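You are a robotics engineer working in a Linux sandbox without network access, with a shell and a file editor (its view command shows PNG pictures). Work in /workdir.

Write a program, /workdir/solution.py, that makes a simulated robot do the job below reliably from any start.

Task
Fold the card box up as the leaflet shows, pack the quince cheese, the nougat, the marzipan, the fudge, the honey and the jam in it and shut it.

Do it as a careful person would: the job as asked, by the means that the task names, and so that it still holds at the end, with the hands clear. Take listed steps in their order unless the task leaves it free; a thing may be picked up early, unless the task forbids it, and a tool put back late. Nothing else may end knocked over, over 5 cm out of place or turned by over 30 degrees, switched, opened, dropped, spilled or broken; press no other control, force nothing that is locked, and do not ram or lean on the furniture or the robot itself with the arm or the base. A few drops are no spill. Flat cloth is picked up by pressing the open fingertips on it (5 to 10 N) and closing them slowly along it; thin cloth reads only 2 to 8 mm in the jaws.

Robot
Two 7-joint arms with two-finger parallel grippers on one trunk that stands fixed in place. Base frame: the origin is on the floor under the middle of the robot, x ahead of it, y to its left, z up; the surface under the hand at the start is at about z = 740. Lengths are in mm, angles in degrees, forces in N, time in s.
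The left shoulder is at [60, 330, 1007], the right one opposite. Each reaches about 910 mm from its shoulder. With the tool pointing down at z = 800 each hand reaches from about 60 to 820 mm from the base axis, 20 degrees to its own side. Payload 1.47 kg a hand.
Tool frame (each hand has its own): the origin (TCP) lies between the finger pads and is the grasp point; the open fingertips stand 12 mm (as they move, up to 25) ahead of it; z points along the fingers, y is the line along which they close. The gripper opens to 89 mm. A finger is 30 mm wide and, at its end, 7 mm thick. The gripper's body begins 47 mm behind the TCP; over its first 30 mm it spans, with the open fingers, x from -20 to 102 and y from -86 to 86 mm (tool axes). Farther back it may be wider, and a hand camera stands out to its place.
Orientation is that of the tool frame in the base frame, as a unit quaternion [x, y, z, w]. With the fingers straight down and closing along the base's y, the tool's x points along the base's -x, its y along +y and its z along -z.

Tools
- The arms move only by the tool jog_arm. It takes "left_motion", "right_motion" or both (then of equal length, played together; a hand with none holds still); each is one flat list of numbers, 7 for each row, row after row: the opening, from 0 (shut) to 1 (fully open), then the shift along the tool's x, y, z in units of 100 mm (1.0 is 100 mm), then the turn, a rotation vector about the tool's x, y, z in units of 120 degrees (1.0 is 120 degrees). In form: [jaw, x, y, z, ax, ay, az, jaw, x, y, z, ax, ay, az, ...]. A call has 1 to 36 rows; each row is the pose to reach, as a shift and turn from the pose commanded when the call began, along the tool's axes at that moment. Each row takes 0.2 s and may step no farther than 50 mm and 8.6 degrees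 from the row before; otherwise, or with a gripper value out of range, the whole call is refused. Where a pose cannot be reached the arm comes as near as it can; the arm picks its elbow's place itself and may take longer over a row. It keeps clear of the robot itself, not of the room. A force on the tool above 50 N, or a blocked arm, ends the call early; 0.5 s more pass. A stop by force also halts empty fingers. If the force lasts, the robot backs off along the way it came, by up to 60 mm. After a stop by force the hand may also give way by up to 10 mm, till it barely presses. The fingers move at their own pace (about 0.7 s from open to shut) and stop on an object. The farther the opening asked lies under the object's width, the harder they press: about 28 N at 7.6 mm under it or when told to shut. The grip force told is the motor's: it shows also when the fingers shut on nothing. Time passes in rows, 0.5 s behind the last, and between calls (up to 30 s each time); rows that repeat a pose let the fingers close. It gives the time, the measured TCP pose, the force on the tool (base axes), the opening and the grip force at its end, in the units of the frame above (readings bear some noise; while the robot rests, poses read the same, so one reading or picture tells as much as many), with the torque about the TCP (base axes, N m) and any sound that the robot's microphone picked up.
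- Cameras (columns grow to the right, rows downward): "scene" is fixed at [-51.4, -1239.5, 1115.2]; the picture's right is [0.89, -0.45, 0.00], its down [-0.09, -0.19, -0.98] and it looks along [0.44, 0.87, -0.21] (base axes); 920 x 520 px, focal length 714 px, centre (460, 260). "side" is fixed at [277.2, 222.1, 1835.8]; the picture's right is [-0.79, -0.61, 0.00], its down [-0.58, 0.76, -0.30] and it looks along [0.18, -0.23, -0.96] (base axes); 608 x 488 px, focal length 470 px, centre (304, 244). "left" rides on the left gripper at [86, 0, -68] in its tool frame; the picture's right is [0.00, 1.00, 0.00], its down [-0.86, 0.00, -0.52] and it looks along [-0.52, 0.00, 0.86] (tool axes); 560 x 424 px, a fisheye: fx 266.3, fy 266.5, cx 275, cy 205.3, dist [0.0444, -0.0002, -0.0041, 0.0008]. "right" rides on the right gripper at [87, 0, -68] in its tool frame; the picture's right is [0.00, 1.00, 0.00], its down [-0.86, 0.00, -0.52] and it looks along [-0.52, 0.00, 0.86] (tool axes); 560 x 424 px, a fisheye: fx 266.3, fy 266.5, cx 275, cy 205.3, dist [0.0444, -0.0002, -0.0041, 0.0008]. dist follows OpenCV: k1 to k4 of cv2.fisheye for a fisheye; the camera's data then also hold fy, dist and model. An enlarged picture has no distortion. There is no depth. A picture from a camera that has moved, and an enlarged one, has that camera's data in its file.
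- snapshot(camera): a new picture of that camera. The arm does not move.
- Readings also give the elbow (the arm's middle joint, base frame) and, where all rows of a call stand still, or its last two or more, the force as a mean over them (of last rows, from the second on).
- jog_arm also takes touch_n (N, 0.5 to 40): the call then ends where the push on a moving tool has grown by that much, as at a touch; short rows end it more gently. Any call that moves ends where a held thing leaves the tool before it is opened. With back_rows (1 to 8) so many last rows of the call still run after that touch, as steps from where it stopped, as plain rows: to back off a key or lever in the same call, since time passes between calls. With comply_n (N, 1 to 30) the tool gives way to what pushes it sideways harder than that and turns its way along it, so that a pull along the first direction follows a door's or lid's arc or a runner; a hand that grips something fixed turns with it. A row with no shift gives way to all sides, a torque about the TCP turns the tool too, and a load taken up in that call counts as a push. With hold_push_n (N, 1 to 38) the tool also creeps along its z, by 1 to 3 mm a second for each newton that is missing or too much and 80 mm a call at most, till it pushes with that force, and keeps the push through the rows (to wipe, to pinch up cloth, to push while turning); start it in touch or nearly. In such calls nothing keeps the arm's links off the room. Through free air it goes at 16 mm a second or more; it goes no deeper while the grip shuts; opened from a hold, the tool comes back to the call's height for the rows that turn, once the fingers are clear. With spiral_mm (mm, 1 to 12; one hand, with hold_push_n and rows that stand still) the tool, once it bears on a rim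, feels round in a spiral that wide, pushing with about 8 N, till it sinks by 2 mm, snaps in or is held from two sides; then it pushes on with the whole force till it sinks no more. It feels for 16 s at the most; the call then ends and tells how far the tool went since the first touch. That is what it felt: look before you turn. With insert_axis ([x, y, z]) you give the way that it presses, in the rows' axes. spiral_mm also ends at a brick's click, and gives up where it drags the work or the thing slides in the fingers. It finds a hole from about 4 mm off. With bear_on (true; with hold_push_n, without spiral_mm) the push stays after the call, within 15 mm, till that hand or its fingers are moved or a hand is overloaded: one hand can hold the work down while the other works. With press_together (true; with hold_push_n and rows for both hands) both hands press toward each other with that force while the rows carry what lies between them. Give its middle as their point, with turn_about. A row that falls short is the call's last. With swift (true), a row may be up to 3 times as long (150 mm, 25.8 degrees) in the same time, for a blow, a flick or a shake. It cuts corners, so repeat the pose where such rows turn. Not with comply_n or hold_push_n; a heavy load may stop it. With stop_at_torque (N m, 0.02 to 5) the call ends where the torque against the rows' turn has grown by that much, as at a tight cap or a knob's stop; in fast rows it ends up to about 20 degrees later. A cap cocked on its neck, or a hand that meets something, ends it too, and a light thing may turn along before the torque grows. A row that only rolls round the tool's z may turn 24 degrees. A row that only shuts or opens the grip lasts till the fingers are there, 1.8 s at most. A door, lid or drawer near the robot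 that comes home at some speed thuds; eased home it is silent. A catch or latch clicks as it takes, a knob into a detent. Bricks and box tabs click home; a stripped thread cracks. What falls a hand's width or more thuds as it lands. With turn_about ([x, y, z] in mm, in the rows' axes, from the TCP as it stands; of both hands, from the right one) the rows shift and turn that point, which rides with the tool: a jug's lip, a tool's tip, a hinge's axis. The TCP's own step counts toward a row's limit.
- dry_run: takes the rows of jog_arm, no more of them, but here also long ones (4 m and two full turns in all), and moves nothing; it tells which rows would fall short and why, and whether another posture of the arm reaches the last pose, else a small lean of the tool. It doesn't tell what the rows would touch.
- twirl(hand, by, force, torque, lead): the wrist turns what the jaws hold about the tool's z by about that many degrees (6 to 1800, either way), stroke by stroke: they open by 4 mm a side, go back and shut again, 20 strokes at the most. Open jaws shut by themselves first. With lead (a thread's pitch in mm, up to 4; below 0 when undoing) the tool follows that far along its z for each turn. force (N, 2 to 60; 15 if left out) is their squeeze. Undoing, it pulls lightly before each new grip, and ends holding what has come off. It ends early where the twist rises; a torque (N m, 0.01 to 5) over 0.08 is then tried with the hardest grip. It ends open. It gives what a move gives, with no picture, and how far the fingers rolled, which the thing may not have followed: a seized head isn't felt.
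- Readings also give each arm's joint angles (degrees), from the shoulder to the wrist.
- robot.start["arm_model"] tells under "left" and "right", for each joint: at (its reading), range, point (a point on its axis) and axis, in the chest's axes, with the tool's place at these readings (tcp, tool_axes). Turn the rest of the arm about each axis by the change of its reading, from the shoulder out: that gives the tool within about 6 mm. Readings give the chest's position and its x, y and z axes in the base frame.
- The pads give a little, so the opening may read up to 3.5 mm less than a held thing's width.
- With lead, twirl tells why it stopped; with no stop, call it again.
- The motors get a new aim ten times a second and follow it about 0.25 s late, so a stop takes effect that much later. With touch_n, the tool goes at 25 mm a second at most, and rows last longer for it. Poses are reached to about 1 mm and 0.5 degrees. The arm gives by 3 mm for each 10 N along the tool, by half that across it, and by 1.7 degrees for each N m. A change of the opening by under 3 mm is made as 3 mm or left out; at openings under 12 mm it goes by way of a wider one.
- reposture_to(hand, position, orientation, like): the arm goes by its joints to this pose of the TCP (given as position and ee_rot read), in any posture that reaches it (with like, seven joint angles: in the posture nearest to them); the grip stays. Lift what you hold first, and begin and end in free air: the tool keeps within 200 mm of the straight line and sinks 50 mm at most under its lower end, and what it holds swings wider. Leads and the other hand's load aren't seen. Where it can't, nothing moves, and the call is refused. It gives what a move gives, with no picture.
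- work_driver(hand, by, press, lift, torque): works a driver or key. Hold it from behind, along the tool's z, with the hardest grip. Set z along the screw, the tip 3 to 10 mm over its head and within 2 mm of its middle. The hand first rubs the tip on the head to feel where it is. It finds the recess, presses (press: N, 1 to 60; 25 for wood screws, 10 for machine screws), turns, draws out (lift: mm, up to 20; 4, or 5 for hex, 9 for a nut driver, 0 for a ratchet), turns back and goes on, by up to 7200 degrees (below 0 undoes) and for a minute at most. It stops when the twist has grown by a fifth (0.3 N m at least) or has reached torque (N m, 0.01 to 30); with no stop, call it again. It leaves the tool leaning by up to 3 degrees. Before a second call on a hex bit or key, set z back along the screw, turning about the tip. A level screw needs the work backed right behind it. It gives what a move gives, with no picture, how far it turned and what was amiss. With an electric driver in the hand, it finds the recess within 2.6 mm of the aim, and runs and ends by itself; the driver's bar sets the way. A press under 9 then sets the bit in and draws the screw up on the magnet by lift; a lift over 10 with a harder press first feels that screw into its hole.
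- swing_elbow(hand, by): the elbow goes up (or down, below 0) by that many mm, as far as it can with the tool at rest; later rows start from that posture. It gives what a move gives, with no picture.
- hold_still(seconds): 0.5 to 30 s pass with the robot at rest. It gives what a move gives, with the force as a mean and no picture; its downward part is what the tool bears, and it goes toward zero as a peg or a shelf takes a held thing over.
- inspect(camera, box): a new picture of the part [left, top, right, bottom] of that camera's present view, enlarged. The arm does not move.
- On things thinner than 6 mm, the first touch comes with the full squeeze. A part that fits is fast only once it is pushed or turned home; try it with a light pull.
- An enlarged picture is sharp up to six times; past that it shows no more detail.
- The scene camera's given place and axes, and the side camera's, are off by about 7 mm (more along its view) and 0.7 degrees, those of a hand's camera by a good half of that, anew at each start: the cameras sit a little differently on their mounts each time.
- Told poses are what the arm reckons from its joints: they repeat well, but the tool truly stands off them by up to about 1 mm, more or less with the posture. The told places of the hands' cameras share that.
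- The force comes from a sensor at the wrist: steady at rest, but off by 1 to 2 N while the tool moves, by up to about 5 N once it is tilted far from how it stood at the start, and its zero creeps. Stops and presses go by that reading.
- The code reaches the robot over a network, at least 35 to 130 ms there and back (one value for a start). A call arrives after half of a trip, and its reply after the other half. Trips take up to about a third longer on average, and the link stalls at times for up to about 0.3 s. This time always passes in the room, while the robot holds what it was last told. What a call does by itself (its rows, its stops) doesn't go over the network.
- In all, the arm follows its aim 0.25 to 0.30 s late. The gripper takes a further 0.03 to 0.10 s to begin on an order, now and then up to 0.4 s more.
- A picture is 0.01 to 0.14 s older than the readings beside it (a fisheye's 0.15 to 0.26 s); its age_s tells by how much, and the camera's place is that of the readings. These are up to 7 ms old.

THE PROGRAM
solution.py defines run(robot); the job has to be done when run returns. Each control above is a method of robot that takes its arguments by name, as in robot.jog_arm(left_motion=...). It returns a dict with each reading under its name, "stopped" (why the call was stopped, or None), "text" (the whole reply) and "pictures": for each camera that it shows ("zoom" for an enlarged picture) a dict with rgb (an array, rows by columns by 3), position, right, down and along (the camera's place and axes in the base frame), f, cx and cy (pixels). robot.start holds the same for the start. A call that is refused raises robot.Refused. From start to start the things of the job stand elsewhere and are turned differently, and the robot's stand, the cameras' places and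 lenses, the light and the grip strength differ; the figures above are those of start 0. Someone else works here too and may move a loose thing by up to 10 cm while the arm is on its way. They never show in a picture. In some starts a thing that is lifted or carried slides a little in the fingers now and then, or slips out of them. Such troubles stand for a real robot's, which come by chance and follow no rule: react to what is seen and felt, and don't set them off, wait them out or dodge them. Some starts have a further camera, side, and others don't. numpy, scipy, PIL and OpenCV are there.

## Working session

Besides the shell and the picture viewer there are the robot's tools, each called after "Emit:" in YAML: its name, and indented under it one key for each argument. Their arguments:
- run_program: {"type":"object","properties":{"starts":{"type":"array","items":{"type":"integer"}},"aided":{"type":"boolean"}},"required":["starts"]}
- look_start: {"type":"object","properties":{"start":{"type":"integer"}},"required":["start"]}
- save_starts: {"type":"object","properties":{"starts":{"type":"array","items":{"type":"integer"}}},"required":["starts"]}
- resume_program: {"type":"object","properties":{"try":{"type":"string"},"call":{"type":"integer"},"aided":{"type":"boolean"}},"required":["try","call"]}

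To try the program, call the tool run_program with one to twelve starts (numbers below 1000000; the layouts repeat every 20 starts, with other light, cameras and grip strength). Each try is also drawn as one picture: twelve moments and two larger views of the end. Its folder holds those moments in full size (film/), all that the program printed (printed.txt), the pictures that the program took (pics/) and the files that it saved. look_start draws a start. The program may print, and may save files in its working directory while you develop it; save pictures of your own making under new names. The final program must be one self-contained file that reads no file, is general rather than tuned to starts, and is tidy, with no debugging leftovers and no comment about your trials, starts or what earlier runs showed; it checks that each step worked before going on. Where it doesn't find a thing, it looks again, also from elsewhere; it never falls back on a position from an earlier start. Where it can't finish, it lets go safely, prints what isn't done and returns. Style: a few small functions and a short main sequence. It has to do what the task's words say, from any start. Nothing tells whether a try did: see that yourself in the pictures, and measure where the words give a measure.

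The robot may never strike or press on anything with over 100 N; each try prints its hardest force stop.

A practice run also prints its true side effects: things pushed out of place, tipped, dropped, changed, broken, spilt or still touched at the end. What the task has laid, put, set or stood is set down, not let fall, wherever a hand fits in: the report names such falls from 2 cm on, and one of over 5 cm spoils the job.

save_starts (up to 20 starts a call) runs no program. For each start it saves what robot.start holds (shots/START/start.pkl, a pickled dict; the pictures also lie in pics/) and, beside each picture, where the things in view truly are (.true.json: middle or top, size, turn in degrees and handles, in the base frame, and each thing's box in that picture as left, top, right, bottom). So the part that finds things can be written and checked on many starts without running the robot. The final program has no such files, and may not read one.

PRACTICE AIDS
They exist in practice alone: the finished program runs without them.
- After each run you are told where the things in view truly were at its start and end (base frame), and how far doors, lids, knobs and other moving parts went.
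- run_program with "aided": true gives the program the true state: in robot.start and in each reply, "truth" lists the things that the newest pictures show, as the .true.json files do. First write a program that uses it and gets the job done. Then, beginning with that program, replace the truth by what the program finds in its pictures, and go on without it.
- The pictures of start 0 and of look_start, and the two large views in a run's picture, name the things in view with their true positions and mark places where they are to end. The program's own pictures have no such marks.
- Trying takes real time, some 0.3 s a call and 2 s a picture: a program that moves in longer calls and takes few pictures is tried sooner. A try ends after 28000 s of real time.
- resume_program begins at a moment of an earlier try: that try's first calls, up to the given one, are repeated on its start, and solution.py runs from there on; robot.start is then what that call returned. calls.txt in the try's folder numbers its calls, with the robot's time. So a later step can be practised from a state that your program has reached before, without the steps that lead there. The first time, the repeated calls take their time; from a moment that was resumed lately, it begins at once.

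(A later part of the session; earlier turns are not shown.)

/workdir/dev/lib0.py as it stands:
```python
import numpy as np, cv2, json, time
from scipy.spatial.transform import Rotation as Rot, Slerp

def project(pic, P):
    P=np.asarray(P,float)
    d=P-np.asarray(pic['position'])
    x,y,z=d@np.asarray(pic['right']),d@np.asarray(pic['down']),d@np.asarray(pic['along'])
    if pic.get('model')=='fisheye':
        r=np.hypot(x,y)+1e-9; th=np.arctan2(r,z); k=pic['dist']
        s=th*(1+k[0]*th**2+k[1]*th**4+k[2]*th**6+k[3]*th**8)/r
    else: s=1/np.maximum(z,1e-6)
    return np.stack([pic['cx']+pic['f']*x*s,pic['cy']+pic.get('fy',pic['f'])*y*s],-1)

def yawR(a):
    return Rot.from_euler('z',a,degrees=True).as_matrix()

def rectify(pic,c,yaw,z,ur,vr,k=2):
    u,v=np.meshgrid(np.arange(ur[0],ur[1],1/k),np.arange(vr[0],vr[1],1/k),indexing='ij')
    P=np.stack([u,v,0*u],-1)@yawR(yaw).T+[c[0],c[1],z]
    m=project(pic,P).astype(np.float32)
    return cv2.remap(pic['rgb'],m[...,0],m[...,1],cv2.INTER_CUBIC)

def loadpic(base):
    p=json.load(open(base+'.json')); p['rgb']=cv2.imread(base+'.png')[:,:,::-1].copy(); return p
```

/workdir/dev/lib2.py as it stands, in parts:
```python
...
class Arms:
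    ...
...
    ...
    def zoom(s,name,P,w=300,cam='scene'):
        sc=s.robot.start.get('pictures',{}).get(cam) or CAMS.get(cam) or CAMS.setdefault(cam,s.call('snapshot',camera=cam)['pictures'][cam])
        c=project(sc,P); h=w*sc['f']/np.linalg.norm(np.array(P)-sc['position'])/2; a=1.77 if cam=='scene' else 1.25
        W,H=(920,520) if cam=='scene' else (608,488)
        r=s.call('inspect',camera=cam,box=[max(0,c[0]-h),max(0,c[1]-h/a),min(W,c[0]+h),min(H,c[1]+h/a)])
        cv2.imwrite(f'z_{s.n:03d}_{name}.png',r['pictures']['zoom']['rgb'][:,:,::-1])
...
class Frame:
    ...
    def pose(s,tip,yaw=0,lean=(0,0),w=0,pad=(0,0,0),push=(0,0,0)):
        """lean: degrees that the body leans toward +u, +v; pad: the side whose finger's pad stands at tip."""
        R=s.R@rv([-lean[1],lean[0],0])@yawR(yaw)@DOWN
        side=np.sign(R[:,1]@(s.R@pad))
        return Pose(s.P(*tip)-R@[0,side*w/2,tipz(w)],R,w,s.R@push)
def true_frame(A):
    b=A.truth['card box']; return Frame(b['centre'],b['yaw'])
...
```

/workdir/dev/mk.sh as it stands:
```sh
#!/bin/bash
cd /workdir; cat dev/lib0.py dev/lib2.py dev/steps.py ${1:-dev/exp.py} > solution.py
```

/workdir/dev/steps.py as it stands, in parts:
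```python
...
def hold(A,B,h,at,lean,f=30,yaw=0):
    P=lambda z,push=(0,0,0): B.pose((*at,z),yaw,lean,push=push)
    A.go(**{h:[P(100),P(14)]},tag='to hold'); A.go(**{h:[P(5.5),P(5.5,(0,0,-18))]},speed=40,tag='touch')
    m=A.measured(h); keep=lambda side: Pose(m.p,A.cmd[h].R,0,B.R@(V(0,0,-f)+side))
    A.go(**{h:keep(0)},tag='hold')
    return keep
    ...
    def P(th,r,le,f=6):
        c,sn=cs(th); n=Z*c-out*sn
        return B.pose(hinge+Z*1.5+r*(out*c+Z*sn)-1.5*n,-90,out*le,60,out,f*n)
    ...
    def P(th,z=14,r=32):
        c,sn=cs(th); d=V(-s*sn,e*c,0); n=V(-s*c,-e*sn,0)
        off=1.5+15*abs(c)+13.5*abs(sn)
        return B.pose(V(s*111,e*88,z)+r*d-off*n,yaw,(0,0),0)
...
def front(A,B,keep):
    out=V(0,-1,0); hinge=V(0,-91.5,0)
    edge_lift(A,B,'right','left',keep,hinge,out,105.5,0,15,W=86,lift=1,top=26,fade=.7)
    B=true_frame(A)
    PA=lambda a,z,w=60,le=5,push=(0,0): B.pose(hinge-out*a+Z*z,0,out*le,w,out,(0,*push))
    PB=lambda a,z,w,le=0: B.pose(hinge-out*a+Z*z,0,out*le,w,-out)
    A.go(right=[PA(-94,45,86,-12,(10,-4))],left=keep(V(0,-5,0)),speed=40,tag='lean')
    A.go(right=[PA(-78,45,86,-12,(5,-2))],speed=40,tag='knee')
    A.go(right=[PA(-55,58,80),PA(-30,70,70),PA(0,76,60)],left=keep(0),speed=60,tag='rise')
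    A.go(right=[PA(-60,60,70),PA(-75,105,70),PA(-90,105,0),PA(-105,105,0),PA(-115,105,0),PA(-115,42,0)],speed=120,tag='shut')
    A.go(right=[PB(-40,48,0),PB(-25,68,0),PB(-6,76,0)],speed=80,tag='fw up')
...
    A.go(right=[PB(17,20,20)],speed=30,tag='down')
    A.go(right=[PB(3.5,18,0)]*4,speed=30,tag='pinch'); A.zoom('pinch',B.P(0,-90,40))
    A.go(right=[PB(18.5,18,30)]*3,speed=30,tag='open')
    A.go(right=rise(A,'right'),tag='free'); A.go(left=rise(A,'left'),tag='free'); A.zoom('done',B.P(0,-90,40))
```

Emit:
resume_program:
  try: "020_start11"
  call: 22
  aided: true

```text
start 11: the program ran to its end; ended at 106 s after 35 calls; force stops 0; side effects: none; picture: runs/026_start11/film.png
truly, at the start (base frame, mm): card box middle [422.0, 18.0, 741.0], turned -1.0 degrees; quince cheese middle [314.0, 449.0, 750.0], turned 50.0 degrees; card box inside top [422.0, 19.0, 743.0], turned -1.0 degrees; nougat middle [455.0, 439.0, 749.0], turned 58.0 degrees; marzipan middle [617.0, 451.0, 749.0], turned -80.0 degrees; fudge middle [296.0, -303.0, 750.0], turned 82.0 degrees; honey middle [452.0, -295.0, 751.0], turned 9.0 degrees; jam middle [675.0, -236.0, 751.0], turned -145.0 degrees; card box inner wall middle [419.0, -157.0, 741.0], turned to -0.0 degrees (shut 90.0, open 0.0); card box wall top middle [420.0, -129.0, 741.0], turned to -0.0 degrees (shut 90.0, open 0.0); card box front wall middle [420.0, -100.0, 741.0], turned to -0.0 degrees (shut 90.0, open 0.0); card box lid middle [426.0, 247.0, 741.0], turned to 0.0 degrees (shut 90.0, open 0.0); card box back wall middle [424.0, 135.0, 741.0], turned to -0.0 degrees (shut 90.0, open 0.0); card box right front ear middle [552.0, -102.0, 741.0], turned to -0.0 degrees (shut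 90.0, open 0.0); card box left lid wing middle [304.0, 252.0, 741.0], turned to 0.0 degrees (shut 90.0, open 0.0); card box right lid wing middle [548.0, 248.0, 741.0], turned to 0.0 degrees (shut 90.0, open 0.0)
truly, at the end (base frame, mm): card box middle [419.0, 19.0, 742.0], turned 0.0 degrees; quince cheese middle [314.0, 449.0, 750.0], turned 50.0 degrees; card box inside top [419.0, 21.0, 743.0], turned 0.0 degrees; nougat middle [455.0, 439.0, 749.0], turned 58.0 degrees; marzipan middle [617.0, 451.0, 749.0], turned -80.0 degrees; fudge middle [296.0, -303.0, 750.0], turned 82.0 degrees; honey middle [452.0, -295.0, 751.0], turned 9.0 degrees; jam middle [675.0, -236.0, 751.0], turned -145.0 degrees; card box front wall middle [418.0, -98.0, 742.0], turned to 0.6 degrees (shut 90.0, open 0.0); card box right front ear middle [509.0, -87.0, 773.0], turned to 53.8 degrees (shut 90.0, open 0.0); card box left front ear middle [327.0, -86.0, 773.0], turned to 53.0 degrees (shut 90.0, open 0.0); card box back wall middle [419.0, 136.0, 742.0], turned to 0.0 degrees (shut 90.0, open 0.0); card box wall top middle [418.0, -127.0, 742.0], turned to 0.1 degrees (shut 90.0, open 0.0); card box inner wall middle [418.0, -155.0, 742.0], turned to 0.2 degrees (shut 90.0, open 0.0); card box right back ear middle [534.0, 135.0, 766.0], turned to -1.4 degrees (shut 90.0, open 0.0); card box left back ear middle [306.0, 137.0, 766.0], turned to 0.0 degrees (shut 90.0, open 0.0)
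truly, parts that move: card box inner wall turns from 90 (shut) to 0 (open) degrees: -0 at the start, -0 to 11.6 on the way, 0.2 at the end; card box wall top turns from 90 (shut) to 0 (open) degrees: -0 at the start, -0 to 12.6 on the way, 0.1 at the end; card box front wall turns from 90 (shut) to 0 (open) degrees: -0 at the start, -0 to 13.9 on the way, 0.6 at the end; card box lid turns from 90 (shut) to 0 (open) degrees: 0 at the start, 0 to 0 on the way, -0 at the end; card box back wall turns from 90 (shut) to 0 (open) degrees: -0 at the start, -0 to -0 on the way, 0 at the end; card box right front ear turns from 90 (shut) to 0 (open) degrees: -0 at the start, -1.4 to 109.6 on the way, 53.8 at the end; card box left lid wing turns from 90 (shut) to 0 (open) degrees: 0 at the start, 0 to 0 on the way, 0 at the end; card box right lid wing turns from 90 (shut) to 0 (open) degrees: 0 at the start, 0 to 0 on the way, 0 at the end
```

```bash
cd /workdir && dev/rep | tail -n +4
```

```text
#6 t66 ear90 | (420,18)y0 Rbe=-1 Rfe=89 Rs=90 | L:F(-2,0,25)w0 R:w0 
#7 t66 earend | (420,18)y0 Rbe=-1 Rfe=110 Rs=86 | L:F(-2,-0,24)w0 R:F(0,-1,0)w0 
#8 t68 earfree | (420,18)y0 Ls=78 Rbe=-1 Rfe=54 Rs=74 | L:F(-2,-0,25)w0 R:e(-1,0,1)w0 
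#9 t71  | (420,18)y0 Ls=78 Rbe=-1 Rs=74 | L:F(-2,-0,25)w0 R:w0 
#10 t73 ear90 | (420,18)y0 Lfe=88 Ls=89 Rbe=-1 | L:F(-2,-0,25)w0 R:w0 
#11 t74 earend | (420,18)y0 Lfe=108 Ls=86 Rbe=-1 | L:F(-1,0,24)w0 R:e(-1,-1,0)F(-0,-1,0)w0 
#12 t76 earfree | (420,18)y0 Lfe=53 Ls=73 Rbe=-1 Rs=74 | L:F(-2,0,25)w0 R:w0 
#13 t78 to edge | (420,18)y0 Lfe=53 Rbe=-1 Rfe=54 | L:F(-2,-0,25)w0 R:w86 
#14 t79 load | (420,18)y0 Lfe=53 Rbe=-1 Rfe=54 | L:F(-1,9,25)w0 R:F(2,-12,-0)w89 
#15 t82 lift | (420,18)y0 fw=14 iw=12 Lfe=53 Rbe=-1 Rfe=54 wt=13 | L:F(-1,7,23)w0 R:e(-1,2,-1)F(1,-7,1)w88 
#16 t83 lean | (420,18)y0 fw=1 Lfe=53 Rbe=-1 Rfe=54 | L:F(-2,6,26)w0 R:e(-2,6,-1)w86 
#17 t84 knee | (420,18)y0 fw=1 Lfe=53 Rbe=-1 Rfe=54 | L:F(-2,7,27)w0 R:e(-1,3,0)w86 
#18 t86 rise | (420,18)y0 fw=1 Lfe=53 Ls=73 Rbe=-1 Rfe=54 | L:F(-2,-0,25)w0 R:e(-2,0,0)w60 
#19 t89 shut | (420,18)y0 fw=1 Ls=73 Rbe=-1 Rs=74 | L:F(-2,0,25)w0 R:w0 
#20 t92 fw up | (420,18)y0 fw=1 Lfe=53 Rbe=-1 Rfe=54 | L:F(-2,-0,25)w0 R:w0 
#21 t93 flat | (420,18)y0 fw=1 Lfe=53 Ls=73 Rbe=-1 Rfe=54 | L:F(-2,-0,25)w0 R:w0 
#24 t95 open | (420,18)y0 fw=1 Lfe=53 Rbe=-1 Rfe=54 | L:F(-1,0,25)w0 R:w52 
#25 t97 down | (420,18)y0 fw=1 Lfe=53 Rbe=-1 Rfe=54 | L:F(-2,0,25)w0 R:w46 
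#26 t98 down | (420,18)y0 fw=1 Lfe=53 Rbe=-1 Rfe=54 | L:F(-2,0,25)w0 R:w36 
#28 t99 down | (420,18)y0 fw=1 Lfe=53 Rbe=-1 Rfe=54 | L:F(-2,0,25)w0 R:w28 
#29 t100 down | (420,18)y0 fw=1 Lfe=53 Rbe=-1 Rfe=54 | L:F(-2,0,25)w0 R:w19 
#30 t102 pinch | (420,18)y0 fw=1 Lfe=53 Rbe=-1 Rfe=54 | L:F(-2,0,25)w0 R:w0 
#32 t103 open | (420,18)y0 fw=1 Lfe=53 Rbe=-1 Rfe=54 | L:F(-1,0,25)w0 R:w30 
#33 t104 free | (420,18)y0 fw=1 Lfe=53 Ls=73 Rbe=-1 Rfe=54 Rs=74 | L:F(-1,0,24)w0 R:w30 
#34 t106 free | (419,19)y0 fw=1 Lfe=53 Rbe=-1 Rfe=54 | L:e(1,-1,1)w0 R:w30 
/workdir/runs/026_start11 4
```

```bash
cd /workdir && python3 - <<'EOF'
s=open('/workdir/dev/steps.py').read()
s=s.replace("105.5,0,15,W=86,lift=1,top=26,fade=.7)","105.5,0,16,W=86,lift=2,top=42,fade=.4)")
a=s.index("    A.go(right=[PA(-94,45,86,-12"); b=s.index("    A.go(right=[PB(16,74,0)")
s=s[:a]+'''    PC=lambda a,z,w,le=0: B.pose(hinge-out*a+Z*z,0,out*le,w)
    A.go(right=[PA(-50,74,70),PA(-10,78,40,0)],left=keep(0),speed=60,tag='rise')
    A.go(right=[PA(-10,78,w,0) for w in (30,20,10,3,0,0)],speed=60,tag='grip')
    A.go(right=[PC(-12,67,0,-40)],speed=60,tag='tilt'); A.zoom('tilt',B.P(0,-90,40))
    A.go(right=[PC(-38,64,0,0)],speed=60,tag='untilt')
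    A.go(right=[PC(-38,64,25),PC(-38,64,50),PC(-45,105,50),PC(-70,105,0),PC(-100,105,0),PC(-100,105,0),PC(-100,50,0)],speed=120,tag='shut')
    A.go(right=[PB(-45,58,0),PB(-25,70,0),PB(-6,76,0)],speed=80,tag='fw up')
'''+s[b:]
open('/workdir/dev/steps.py','w').write(s)
EOF
cat > dev/exp.py <<'EOF'
def main(A):
    B=true_frame(A)
    keep=hold(A,B,'left',(0,55),(0,25),28)
    front(A,true_frame(A),keep)
EOF
dev/mk.sh && python3 dev/fake.py
```

```text
tilt: clearance 6 L.wrist R.wrist
time 35.80000000000001
```

Emit:
resume_program:
  try: "026_start11"
  call: 56
  aided: true

```text
start 11: the program ran to its end; ended at 123 s after 11 calls; force stops 0; side effects: sweets box is still touched; picture: runs/027_start11/film.png
truly, at the start (base frame, mm): card box middle [422.0, 18.0, 741.0], turned -1.0 degrees; quince cheese middle [314.0, 449.0, 750.0], turned 50.0 degrees; card box inside top [422.0, 19.0, 743.0], turned -1.0 degrees; nougat middle [455.0, 439.0, 749.0], turned 58.0 degrees; marzipan middle [617.0, 451.0, 749.0], turned -80.0 degrees; fudge middle [296.0, -303.0, 750.0], turned 82.0 degrees; honey middle [452.0, -295.0, 751.0], turned 9.0 degrees; jam middle [675.0, -236.0, 751.0], turned -145.0 degrees; card box inner wall middle [419.0, -157.0, 741.0], turned to -0.0 degrees (shut 90.0, open 0.0); card box wall top middle [420.0, -129.0, 741.0], turned to -0.0 degrees (shut 90.0, open 0.0); card box front wall middle [420.0, -100.0, 741.0], turned to -0.0 degrees (shut 90.0, open 0.0); card box lid middle [426.0, 247.0, 741.0], turned to 0.0 degrees (shut 90.0, open 0.0); card box back wall middle [424.0, 135.0, 741.0], turned to -0.0 degrees (shut 90.0, open 0.0); card box right front ear middle [552.0, -102.0, 741.0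], turned to -0.0 degrees (shut 90.0, open 0.0); card box left lid wing middle [304.0, 252.0, 741.0], turned to 0.0 degrees (shut 90.0, open 0.0); card box right lid wing middle [548.0, 248.0, 741.0], turned to 0.0 degrees (shut 90.0, open 0.0)
truly, at the end (base frame, mm): card box middle [419.0, 19.0, 741.0], turned 0.0 degrees; quince cheese middle [314.0, 449.0, 750.0], turned 50.0 degrees; card box inside top [419.0, 21.0, 743.0], turned 0.0 degrees; nougat middle [455.0, 439.0, 749.0], turned 58.0 degrees; marzipan middle [617.0, 451.0, 749.0], turned -80.0 degrees; fudge middle [296.0, -303.0, 750.0], turned 82.0 degrees; honey middle [452.0, -295.0, 751.0], turned 9.0 degrees; jam middle [675.0, -236.0, 751.0], turned -145.0 degrees; card box back wall middle [419.0, 136.0, 741.0], turned to 0.0 degrees (shut 90.0, open 0.0); card box inner wall middle [418.0, -138.0, 783.0], turned to 3.0 degrees (shut 90.0, open 0.0); card box front wall middle [418.0, -97.0, 748.0], turned to 15.4 degrees (shut 90.0, open 0.0); card box wall top middle [418.0, -124.0, 758.0], turned to 42.2 degrees (shut 90.0, open 0.0); card box right front ear middle [510.0, -87.0, 773.0], turned to 53.8 degrees (shut 90.0, open 0.0); card box left front ear middle [326.0, -86.0, 773.0], turned to 53.0 degrees (shut 90.0, open 0.0); card box left back ear middle [305.0, 136.0, 766.0], turned to 0.0 degrees (shut 90.0, open 0.0); card box right back ear middle [534.0, 135.0, 766.0], turned to -1.4 degrees (shut 90.0, open 0.0)
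truly, parts that move: card box inner wall turns from 90 (shut) to 0 (open) degrees: -0 at the start, -0 to 14.5 on the way, 3 at the end; card box wall top turns from 90 (shut) to 0 (open) degrees: -0 at the start, -0 to 76.4 on the way, 42.2 at the end; card box front wall turns from 90 (shut) to 0 (open) degrees: -0 at the start, -0 to 36.3 on the way, 15.4 at the end; card box lid turns from 90 (shut) to 0 (open) degrees: 0 at the start, 0 to 0 on the way, -0 at the end; card box back wall turns from 90 (shut) to 0 (open) degrees: -0 at the start, -0 to -0 on the way, 0 at the end; card box right front ear turns from 90 (shut) to 0 (open) degrees: -0 at the start, -1.4 to 109.6 on the way, 53.8 at the end; card box left lid wing turns from 90 (shut) to 0 (open) degrees: 0 at the start, 0 to 0 on the way, 0 at the end; card box right lid wing turns from 90 (shut) to 0 (open) degrees: 0 at the start, 0 to 0 on the way, 0 at the end
```

```bash
cd /workdir && dev/rep | tail -n +4; tail -3 runs/026*/calls.txt
```

```text
#5 t113 load | (419,19)y0 Lfe=53 Rbe=-1 Rfe=54 | L:F(-0,10,27)w0 R:e(0,1,-1)F(2,-14,2)w89 
#6 t117 lift | (419,19)y0 fw=29 iw=13 Lfe=55 Rbe=-1 Rfe=56 wt=14 | L:F(1,3,24)w0 R:e(0,1,-1)F(1,-4,1)w87 
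#7 t118 rise | (419,19)y0 fw=36 iw=14 Lfe=64 Rbe=-1 Rfe=64 wt=75 | L:F(-1,1,27)w0 R:F(0,-3,1)w40 
#8 t120 grip | (419,19)y0 fw=36 iw=13 Lfe=65 Rbe=-1 Rfe=64 wt=76 | L:F(-1,2,27)w0 R:F(1,-2,2)w0 
#9 t122 tilt | (419,19)y0 fw=15 iw=3 Lfe=53 Rbe=-1 Rfe=54 wt=42 | L:F(-2,2,5)w0 R:w0 stopped in row 5 (right hand): the held thing left the tool;
ABORT tilt
/workdir/runs/027_start11 1
55 104.3 s jog_arm
56 105.5 s jog_arm
57 105.6 s inspect
```

```bash
cd /workdir; ls; cat dev/lib2.py
```

```text
dev
pics
runs
shots
solution.py
start0
tmp

np.set_printoptions(precision=1,suppress=True,linewidth=220)
DOWN=np.diag([-1.,1,-1]); HANDS=('left','right'); TABLE=740.; Z=np.array([0,0,1.])
GIVE=np.array([.75,.92,1.27,1.37,1.97,1.31,0])*1e-6
def rv(v): return Rot.from_rotvec(v,degrees=True).as_matrix()
def cs(a): return np.cos(np.radians(a)),np.sin(np.radians(a))
def tipz(w): return 12+np.sqrt(55**2-(35.465-(88.9-w)/2)**2)-42.04
def fk(m,q):
    R=np.eye(3); t=np.zeros(3); ax=[]; pt=[]
    for a,p,d in zip(np.array(m['axis']),np.array(m['point']),np.array(q)-m['at']):
        ax.append(R@a); pt.append(R@p+t); S=rv(a*d); t=t+R@(p-S@p); R=R@S
    return R@m['tcp']+t,R@np.array(m['tool_axes']).T,np.array(ax),np.array(pt)
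class Pose:
    def __init__(s,p,R,w,push=(0,0,0)): s.p,s.R,s.w,s.push=np.array(p,float),np.array(R),float(w),np.array(push,float)
    def moved(s,d=(0,0,0),w=None): return Pose(s.p+d,s.R,s.w if w is None else w)
class Abort(Exception): pass
DATA=open('data.txt','w'); LOG=open('log.txt','w'); FULL=open('full.txt','w'); CAMS={}
def log(*a): print(*a,file=LOG,flush=True)
def fm(v,d=1): return '('+','.join(f'{x:.{d}f}' for x in v)+')'
SHORT={'left side':'Ls','right side':'Rs','left front ear':'Lfe','right front ear':'Rfe','left back ear':'Lbe','right back ear':'Rbe','front wall':'fw','wall top':'wt','inner wall':'iw','back wall':'bw','lid':'lid','lid flap':'flap','left lid wing':'Lw','right lid wing':'Rw'}
class Arms:
    def __init__(s,robot):
        s.robot=robot; s.r=robot.start; s.model=robot.start.get('arm_model') or MODEL; s.cmd={h:s.measured(h) for h in HANDS}; s.aim=dict(s.cmd); s.truth={}; s.n=0; s.note(s.r)
    def measured(s,h): return Pose(s.r[h+'_position'],Rot.from_quat(s.r[h+'_ee_rot']).as_matrix(),s.r[h+'_gripper_width'])
    def force(s,h): return np.array(s.r.get(h+'_mean force',s.r[h+'_ft_force']))
    def give(s,h):
        tcp,R,ax,pt=fk(s.model[h],s.r[h+'_joint angles']); J=np.cross(ax,tcp-pt)
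        return lambda F: 1e-6*J.T@J@F+F*min(.26,8.8/(np.linalg.norm(F)+1e-9))
    def note(s,r):
        s.now={t['name']:t for t in r.get('truth',[])}; s.truth.update(s.now)
    def sync(s,h):
        m=s.measured(h); s.cmd[h]=Pose(m.p,m.R,s.cmd[h].w)
    def state(s,tag=''):
        b=s.truth.get('card box',{})
        a=' '.join(f"{SHORT[n[9:]]}={t['now']:.0f}" for n,t in sorted(s.now.items()) if 'now' in t and abs(t['now'])>.5)
        e=' '.join(f"{h[0].upper()}:"+(f"e{fm(s.measured(h).p-s.aim[h].p,0)}" if np.linalg.norm(s.measured(h).p-s.aim[h].p)>1.5 else '')+(f"F{fm(s.force(h),0)}" if np.linalg.norm(s.force(h))>1.2 else '')+f"w{s.r[h+'_gripper_width']:.0f}" for h in HANDS)
        snd=[l for l in s.r['text'].split('\n') if 'sound' in l or 'heard' in l or 'short' in l or 'click' in l]
        log(f"#{s.n} t{s.r['time_s']:.0f} {tag} | {fm(b.get('centre',[0])[:2],0)}y{b.get('yaw',0):.0f}{' TILT%d'%b['tilt'] if b.get('tilt') else ''} {a} | {e}",(s.r['stopped'] or '')[:60],*[x[:150] for x in snd])
    def call(s,name,**k):
        r=getattr(s.robot,name)(**k); s.n+=1; s.note(r)
        print(f'#{s.n}',name,r['text'],file=FULL,flush=True)
        if 'left_position' in r: s.r=r
        return r
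    def go(s,left=None,right=None,speed=200,turn=42,tag='',soft=False,**opt):
        ways={h:(w if isinstance(w,list) else [w]) for h,w in (('left',left),('right',right)) if w is not None}
        m=max(map(len,ways.values())); rows={h:[] for h in ways}; at={h:s.cmd[h] for h in ways}; C={h:s.give(h) for h in ways}
        for i in range(m):
            to={h:w[min(i,len(w)-1)] for h,w in ways.items()}; s.aim.update(to)
            to={h:q.moved(C[h](q.push)) for h,q in to.items()}
            n=1
            for h in ways:
                n=max(n,np.linalg.norm(to[h].p-at[h].p)/(speed*.2),np.degrees(Rot.from_matrix(at[h].R.T@to[h].R).magnitude())/(turn*.2))
            n=int(np.ceil(n-1e-6))
            for h in ways:
                a,b=at[h],to[h]; w=Rot.from_matrix(a.R.T@b.R).as_rotvec(degrees=True)
                rows[h]+=[Pose(a.p+(b.p-a.p)*k/n,a.R@rv(w*k/n),a.w+(b.w-a.w)*k/n) for k in range(1,n+1)]
            at=to
        total=len(next(iter(rows.values())))
        if type(s.robot).__name__=='Fake': s.robot.check({h:rows.get(h,[s.cmd[h]]*total) for h in HANDS},tag)
        step=int(np.ceil(total/np.ceil(total/36)))
        for i in range(0,total,step):
            k={}
            for h in ways:
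                c=s.cmd[h]
                k[h+'_motion']=[float(x) for q in rows[h][i:i+step] for x in (min(1,max(0,q.w/88.9)),*(c.R.T@(q.p-c.p)/100),*(Rot.from_matrix(c.R.T@q.R).as_rotvec(degrees=True)/120))]
            r=s.call('jog_arm',**k,**opt)
            for h in ways: s.cmd[h]=rows[h][i:i+step][-1]
            if r['stopped']:
                for h in HANDS: s.sync(h)
                break
        s.state(tag)
        if not r['stopped']:
            for h in HANDS:
                if np.linalg.norm(s.force(h))>5: print(json.dumps([h,list(s.measured(h).p-s.cmd[h].p),list(s.force(h)),s.r[h+'_wrist_torque'],s.r[h+'_joint angles'],list(s.force('left' if h=='right' else 'right'))]),file=DATA,flush=True)
        if (r['stopped'] and not soft) or 'out of reach' in r['text']: raise Abort(tag)
        return r['stopped']
    def posture(s,h,q,yaw):
        e=1 if h=='left' else -1; j1=np.degrees(np.arctan2(330-e*q.p[1],q.p[0]-60))
        s.call('reposture_to',hand=h,position=list(q.p),orientation=list(Rot.from_matrix(q.R).as_quat()),like=[j1,0,0,120,0,60,float(np.clip(-180+j1+e*yaw,-170,170))])
        s.cmd[h]=s.aim[h]=Pose(q.p,q.R,s.cmd[h].w); s.state('posture '+fm(s.r[h+'_joint angles'],0))
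    def wait(s,t,tag='wait'):
        s.call('hold_still',seconds=t); s.state(tag)
    def zoom(s,name,P,w=300,cam='scene'):
        sc=s.robot.start.get('pictures',{}).get(cam) or CAMS.get(cam) or CAMS.setdefault(cam,s.call('snapshot',camera=cam)['pictures'][cam])
        c=project(sc,P); h=w*sc['f']/np.linalg.norm(np.array(P)-sc['position'])/2; a=1.77 if cam=='scene' else 1.25
        W,H=(920,520) if cam=='scene' else (608,488)
        r=s.call('inspect',camera=cam,box=[max(0,c[0]-h),max(0,c[1]-h/a),min(W,c[0]+h),min(H,c[1]+h/a)])
        cv2.imwrite(f'z_{s.n:03d}_{name}.png',r['pictures']['zoom']['rgb'][:,:,::-1])
    def snap(s,cam,name=''):
        r=s.call('snapshot',camera=cam); p=r['pictures'][cam]
        cv2.imwrite(f'z_{s.n:03d}_{cam}_{name}.png',p['rgb'][:,:,::-1]); return p
    def angle(s,n): return s.truth['card box '+n]['now']
class Frame:
    def __init__(s,c,yaw): s.c=np.array([c[0],c[1],TABLE]); s.yaw=yaw; s.R=yawR(yaw)
    def P(s,u,v,z=0): return s.c+s.R@[u,v,z]
    def pose(s,tip,yaw=0,lean=(0,0),w=0,pad=(0,0,0),push=(0,0,0)):
        """lean: degrees that the body leans toward +u, +v; pad: the side whose finger's pad stands at tip."""
        R=s.R@rv([-lean[1],lean[0],0])@yawR(yaw)@DOWN
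        side=np.sign(R[:,1]@(s.R@pad))
        return Pose(s.P(*tip)-R@[0,side*w/2,tipz(w)],R,w,s.R@push)
def true_frame(A):
    b=A.truth['card box']; return Frame(b['centre'],b['yaw'])
MODEL={'left': {'at': [37.5, -22.04, -15.54, 122.44, -5.87, 78.86, -155.85], 'range': [[-175.0, 175.0], [-116.0, 118.0], [-175.0, 175.0], [-3.0, 181.0], [-175.0, 175.0], [-95.0, 178.0], [-175.0, 175.0]], 'point': [[60.0, 330.0, 0.0], [60.0, 330.0, 0.0], [-27.2, 396.9, 271.6], [18.5, 379.6, 290.6], [341.9, 243.0, 300.4], [341.9, 243.0, 300.4], [411.3, 211.8, 203.5]], 'axis': [[0.0, 0.0, -1.0], [0.6088, 0.7933, 0.0], [0.2977, -0.2285, -0.9269], [0.3896, 0.9155, -0.1005], [-0.8952, 0.4021, 0.1921], [0.4097, 0.9122, -0.0002], [-0.001, 0.0006, 1.0]], 'slides': [False, False, False, False, False, False, False], 'tcp': [411.5, 211.7, 53.7], 'tool_axes': [[-1.0, 0.0007, -0.001], [0.0007, 1.0, -0.0006], [0.001, -0.0006, -1.0]]}, 'right': {'at': [85.29, -23.91, -50.65, 116.48, -18.63, 79.66, -139.39], 'range': [[-175.0, 175.0], [-116.0, 118.0], [-175.0, 175.0], [-3.0, 181.0], [-175.0, 175.0], [-95.0, 178.0], [-175.0, 175.0]], 'point': [[60.0, -330.0, 0.0], [60.0, -330.0, 0.0], [50.2, -448.4, 267.9], [93.2, -421.4, 281.3], [375.1, -212.3, 292.8], [375.1, -212.3, 292.8], [433.0, -162.8, 195.9]], 'axis': [[0.0, 0.0, 1.0], [-0.9966, 0.0822, 0.0], [-0.0333, -0.404, 0.9142], [-0.5738, 0.7566, 0.3135], [0.7473, 0.6403, -0.1776], [-0.6508, 0.7593, -0.0009], [0.002, 0.0005, -1.0]], 'slides': [False, False, False, False, False, False, False], 'tcp': [433.3, -162.8, 46.1], 'tool_axes': [[-1.0, 0.0002, -0.002], [0.0002, 1.0, 0.0005], [0.002, 0.0005, -1.0]]}}

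def run(robot):
    A=Arms(robot)
    try: main(A)
    except Abort as e:
        log('ABORT',e); A.zoom('abort',true_frame(A).P(0,0,60),600)
```

```bash
cd /workdir; cat dev/steps.py; cat dev/exp.py; cat dev/mk.sh; cat dev/rep; cat dev/lib0.py; cat dev/fake.py
```

```text
def V(*a): return np.array(a,float)
def rise(A,h,z=130):
    c=A.cmd[h]; return Pose([*A.aim[h].p[:2],TABLE+z],c.R,c.w)
def park(A,B,h,yaw=0,w=0):
    e=1 if h=='left' else -1
    A.go(**{h:[rise(A,h),B.pose((0,e*250,130),yaw,w=w)]},tag='park')
def hold(A,B,h,at,lean,f=30,yaw=0):
    P=lambda z,push=(0,0,0): B.pose((*at,z),yaw,lean,push=push)
    A.go(**{h:[P(100),P(14)]},tag='to hold'); A.go(**{h:[P(5.5),P(5.5,(0,0,-18))]},speed=40,tag='touch')
    m=A.measured(h); keep=lambda side: Pose(m.p,A.cmd[h].R,0,B.R@(V(0,0,-f)+side))
    A.go(**{h:keep(0)},tag='hold')
    return keep
def edge_lift(A,B,h,g,keep,hinge,out,L,yaw,N,W=60,lift=4,top=45,fade=.5):
    P=lambda a,z,push=(0,0,0): B.pose(hinge+out*a+Z*z,yaw,out*5,W,out,push)
    A.go(**{h:[P(L+9,100),P(L+9,8)]},tag='to edge')
    A.go(**{h:[P(L+9,0,-2*Z),P(L,0,-2*Z),P(L,0,-2*Z-N*out)],g:[keep(0),keep(0),keep(out*N*.6)]},speed=40,tag='load')
    f=B.R.T@A.force(h); e=B.R.T@(A.measured(h).p-P(L,0).p); da=e@out
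    way=[];kp=[]
    for th in np.linspace(0,top,8):
        c,s=cs(th); n=N*np.interp(th,[top/3,top],[1,fade]); l=lift*min(1,th/12)
        push=-n*(out*c+Z*s)+l*(Z*c-out*s)
        way.append(P(L*c+da,L*s,push)); kp.append(keep(-out*(push@out)*.6))
    A.go(**{h:way,g:kp},speed=40,tag='lift')
def fold_side(A,s):
    B=true_frame(A); out=V(s,0,0); hinge=V(s*106.5,-10,0)
    keep=hold(A,B,'left',(-s*66,35),(-s*12,20))
    edge_lift(A,B,'right','left',keep,hinge,out,51.5,-90,18)
    B=true_frame(A)
    def P(th,r,le,f=6):
        c,sn=cs(th); n=Z*c-out*sn
        return B.pose(hinge+Z*1.5+r*(out*c+Z*sn)-1.5*n,-90,out*le,60,out,f*n)
    A.go(right=[P(60,42,5),P(90,36,8),P(110,38,14),P(131,40,20)],left=keep(out*3),speed=60,tag='over')
    A.wait(7)
    A.go(right=[P(100,40,12,3),P(65,45,8,0)],left=keep(0),speed=80,tag='back')
    park(A,B,'right',-90,60); A.go(left=rise(A,'left'),tag='free')
def fold_ear(A,B,h,s,e,end=150,yaw=0,wait=0):
    """s: side (+-u), e: end (+-v)"""
    def P(th,z=14,r=32):
        c,sn=cs(th); d=V(-s*sn,e*c,0); n=V(-s*c,-e*sn,0)
        off=1.5+15*abs(c)+13.5*abs(sn)
        return B.pose(V(s*111,e*88,z)+r*d-off*n,yaw,(0,0),0)
    A.go(**{h:[P(-18,90),P(-18)]})
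    A.go(**{h:[P(t) for t in (0,25,50,70,90)]},speed=80,tag='ear90')
    A.go(**{h:[P(t) for t in np.linspace(90,end,3)[1:]]},speed=80,tag='earend')
    if wait: A.wait(wait)
    A.go(**{h:[P(end-25,35),P(end-50,75,36),P(end-50,100,36)]},speed=80,tag='earfree')
def front(A,B,keep):
    out=V(0,-1,0); hinge=V(0,-91.5,0)
    edge_lift(A,B,'right','left',keep,hinge,out,105.5,0,16,W=86,lift=2,top=42,fade=.4)
    B=true_frame(A)
    PA=lambda a,z,w=60,le=5,push=(0,0): B.pose(hinge-out*a+Z*z,0,out*le,w,out,(0,*push))
    PB=lambda a,z,w,le=0: B.pose(hinge-out*a+Z*z,0,out*le,w,-out)
    PC=lambda a,z,w,le=0: B.pose(hinge-out*a+Z*z,0,out*le,w)
    A.go(right=[PA(-50,74,70),PA(-10,78,40,0)],left=keep(0),speed=60,tag='rise')
    A.go(right=[PA(-10,78,w,0) for w in (30,20,10,3,0,0)],speed=60,tag='grip')
    A.go(right=[PC(-12,67,0,-40)],speed=60,tag='tilt'); A.zoom('tilt',B.P(0,-90,40))
    A.go(right=[PC(-38,64,0,0)],speed=60,tag='untilt')
    A.go(right=[PC(-38,64,25),PC(-38,64,50),PC(-45,105,50),PC(-70,105,0),PC(-100,105,0),PC(-100,105,0),PC(-100,50,0)],speed=120,tag='shut')
    A.go(right=[PB(-45,58,0),PB(-25,70,0),PB(-6,76,0)],speed=80,tag='fw up')
    A.go(right=[PB(16,74,0),PB(27,60,0)],speed=60,tag='flat'); A.zoom('flat',B.P(0,-90,40))
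    A.go(right=[PB(28,59,w) for w in (10,20,30,40,52,52)],speed=40,tag='open')
    A.go(right=[PB(30,46,46)],speed=30,tag='down')
    A.go(right=[PB(29,38,36)],speed=30,tag='down'); A.zoom('down',B.P(0,-90,40))
    A.go(right=[PB(24,28,28)],speed=30,tag='down')
    A.go(right=[PB(17,20,20)],speed=30,tag='down')
    A.go(right=[PB(3.5,18,0)]*4,speed=30,tag='pinch'); A.zoom('pinch',B.P(0,-90,40))
    A.go(right=[PB(18.5,18,30)]*3,speed=30,tag='open')
    A.go(right=rise(A,'right'),tag='free'); A.go(left=rise(A,'left'),tag='free'); A.zoom('done',B.P(0,-90,40))
def main(A):
    B=true_frame(A)
    keep=hold(A,B,'left',(0,55),(0,25),28)
    front(A,true_frame(A),keep)
#!/bin/bash
cd /workdir; cat dev/lib0.py dev/lib2.py dev/steps.py ${1:-dev/exp.py} > solution.py
#!/bin/bash
cd /workdir; d=$(dev/last); grep -v -E '^#[0-9]+ t[0-9]+ (park|to hold|to edge|) \|[^F]*$' $d/log.txt | cut -c1-${1:-190}; ls $d/z_* >/dev/null 2>&1 && python3 dev/mont.py - 'z_*' ${2:-600}
import numpy as np, cv2, json, time
from scipy.spatial.transform import Rotation as Rot, Slerp

def project(pic, P):
    P=np.asarray(P,float)
    d=P-np.asarray(pic['position'])
    x,y,z=d@np.asarray(pic['right']),d@np.asarray(pic['down']),d@np.asarray(pic['along'])
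    if pic.get('model')=='fisheye':
        r=np.hypot(x,y)+1e-9; th=np.arctan2(r,z); k=pic['dist']
        s=th*(1+k[0]*th**2+k[1]*th**4+k[2]*th**6+k[3]*th**8)/r
    else: s=1/np.maximum(z,1e-6)
    return np.stack([pic['cx']+pic['f']*x*s,pic['cy']+pic.get('fy',pic['f'])*y*s],-1)

def yawR(a):
    return Rot.from_euler('z',a,degrees=True).as_matrix()

def rectify(pic,c,yaw,z,ur,vr,k=2):
    u,v=np.meshgrid(np.arange(ur[0],ur[1],1/k),np.arange(vr[0],vr[1],1/k),indexing='ij')
    P=np.stack([u,v,0*u],-1)@yawR(yaw).T+[c[0],c[1],z]
    m=project(pic,P).astype(np.float32)
    return cv2.remap(pic['rgb'],m[...,0],m[...,1],cv2.INTER_CUBIC)

def loadpic(base):
    p=json.load(open(base+'.json')); p['rgb']=cv2.imread(base+'.png')[:,:,::-1].copy(); return p
"""Offline echo robot: reports hand-hand clearance of solution.py."""
import sys,pickle,json,glob,os,numpy as np
from scipy.spatial import cKDTree
from scipy.spatial.transform import Rotation as Rot
os.chdir('/workdir/tmp'); sys.path.insert(0,'/workdir')
import solution as S
def box(x,y,z,d=7):
    g=np.stack(np.meshgrid(*[np.linspace(a,b,int((b-a)/d)+2) for a,b in (x,y,z)],indexing='ij'),-1)
    m=np.ones(g.shape[:3],bool); m[1:-1,1:-1,1:-1]=False; return g[m]
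def shape(w):
    t=S.tipz(w); P={'finger':box((-15,15),(-w/2-14,w/2+14),(t-50,t)),'link':box((-20,20),(-max(55,w/2+42),max(55,w/2+42)),(-77,-35)),'cam':box((62,104),(-22,22),(-95,-52)),'camarm':box((30,75),(-15,15),(-140,-85)),
     'body':box((-37,37),(-55,55),(-165,-60)),'block':box((-58,-35),(-25,25),(-145,-95)),'wrist':box((-42,42),(-42,42),(-290,-165))}
    return np.vstack(list(P.values())),sum(([k]*len(v) for k,v in P.items()),[])
class Fake:
    def __init__(s,n):
        s.start=pickle.load(open(f'/workdir/shots/{n}/start.pkl','rb')); T={}
        for f in glob.glob(f'/workdir/shots/{n}/pics/*.true.json'):
            for t in json.load(open(f))['things']: T[t['name']]=t
        s.start['truth']=list(T.values()); s.r=dict(s.start); s.r['text']=''; s.sh={}
    def check(s,rows,tag):
        best=(1e9,)
        for a,b in zip(rows['left'],rows['right']):
            if np.linalg.norm(a.p-b.p)>330: continue
            (pa,na),(pb,nb)=[s.sh.get(round(q.w/10)) or s.sh.setdefault(round(q.w/10),shape(min(88,q.w))) for q in (a,b)]
            d,i=cKDTree(pa@a.R.T+a.p).query(pb@b.R.T+b.p,distance_upper_bound=60); k=d.argmin()
            if d[k]<60: best=min(best,(d[k],na[i[k]],nb[k]))
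        if best[0]<35: print(f'{tag}: clearance {best[0]:.0f} L.{best[1]} R.{best[2]}')
    def jog_arm(s,**k):
        for h in S.HANDS:
            m=k.get(h+'_motion')
            if m is None: continue
            m=np.array(m).reshape(-1,7); R=Rot.from_quat(s.r[h+'_ee_rot']); assert len(m)<=36
            s.r[h+'_position']=list(s.r[h+'_position']+R.apply(m[-1,1:4]*100)); s.r[h+'_ee_rot']=list((R*Rot.from_rotvec(m[-1,4:]*120,degrees=True)).as_quat()); s.r[h+'_gripper_width']=m[-1,0]*88.9
        s.r['time_s']+=len(list(k.values())[0])/7*.2+.6
        return dict(s.r)
    def reposture_to(s,hand,position,orientation,like): s.r[hand+'_position']=position; s.r[hand+'_ee_rot']=orientation; return dict(s.r)
    def hold_still(s,seconds): s.r['time_s']+=seconds; return dict(s.r)
    def inspect(s,**k): return {'text':'','pictures':{'zoom':s.start['pictures']['left']}}
    def snapshot(s,camera): return {'text':'','pictures':s.start['pictures']}
F=Fake(int(sys.argv[1]) if len(sys.argv)>1 else 11); S.Arms.give=lambda s,h: (lambda F:0*F); S.run(F); print('time',F.r['time_s'])
```

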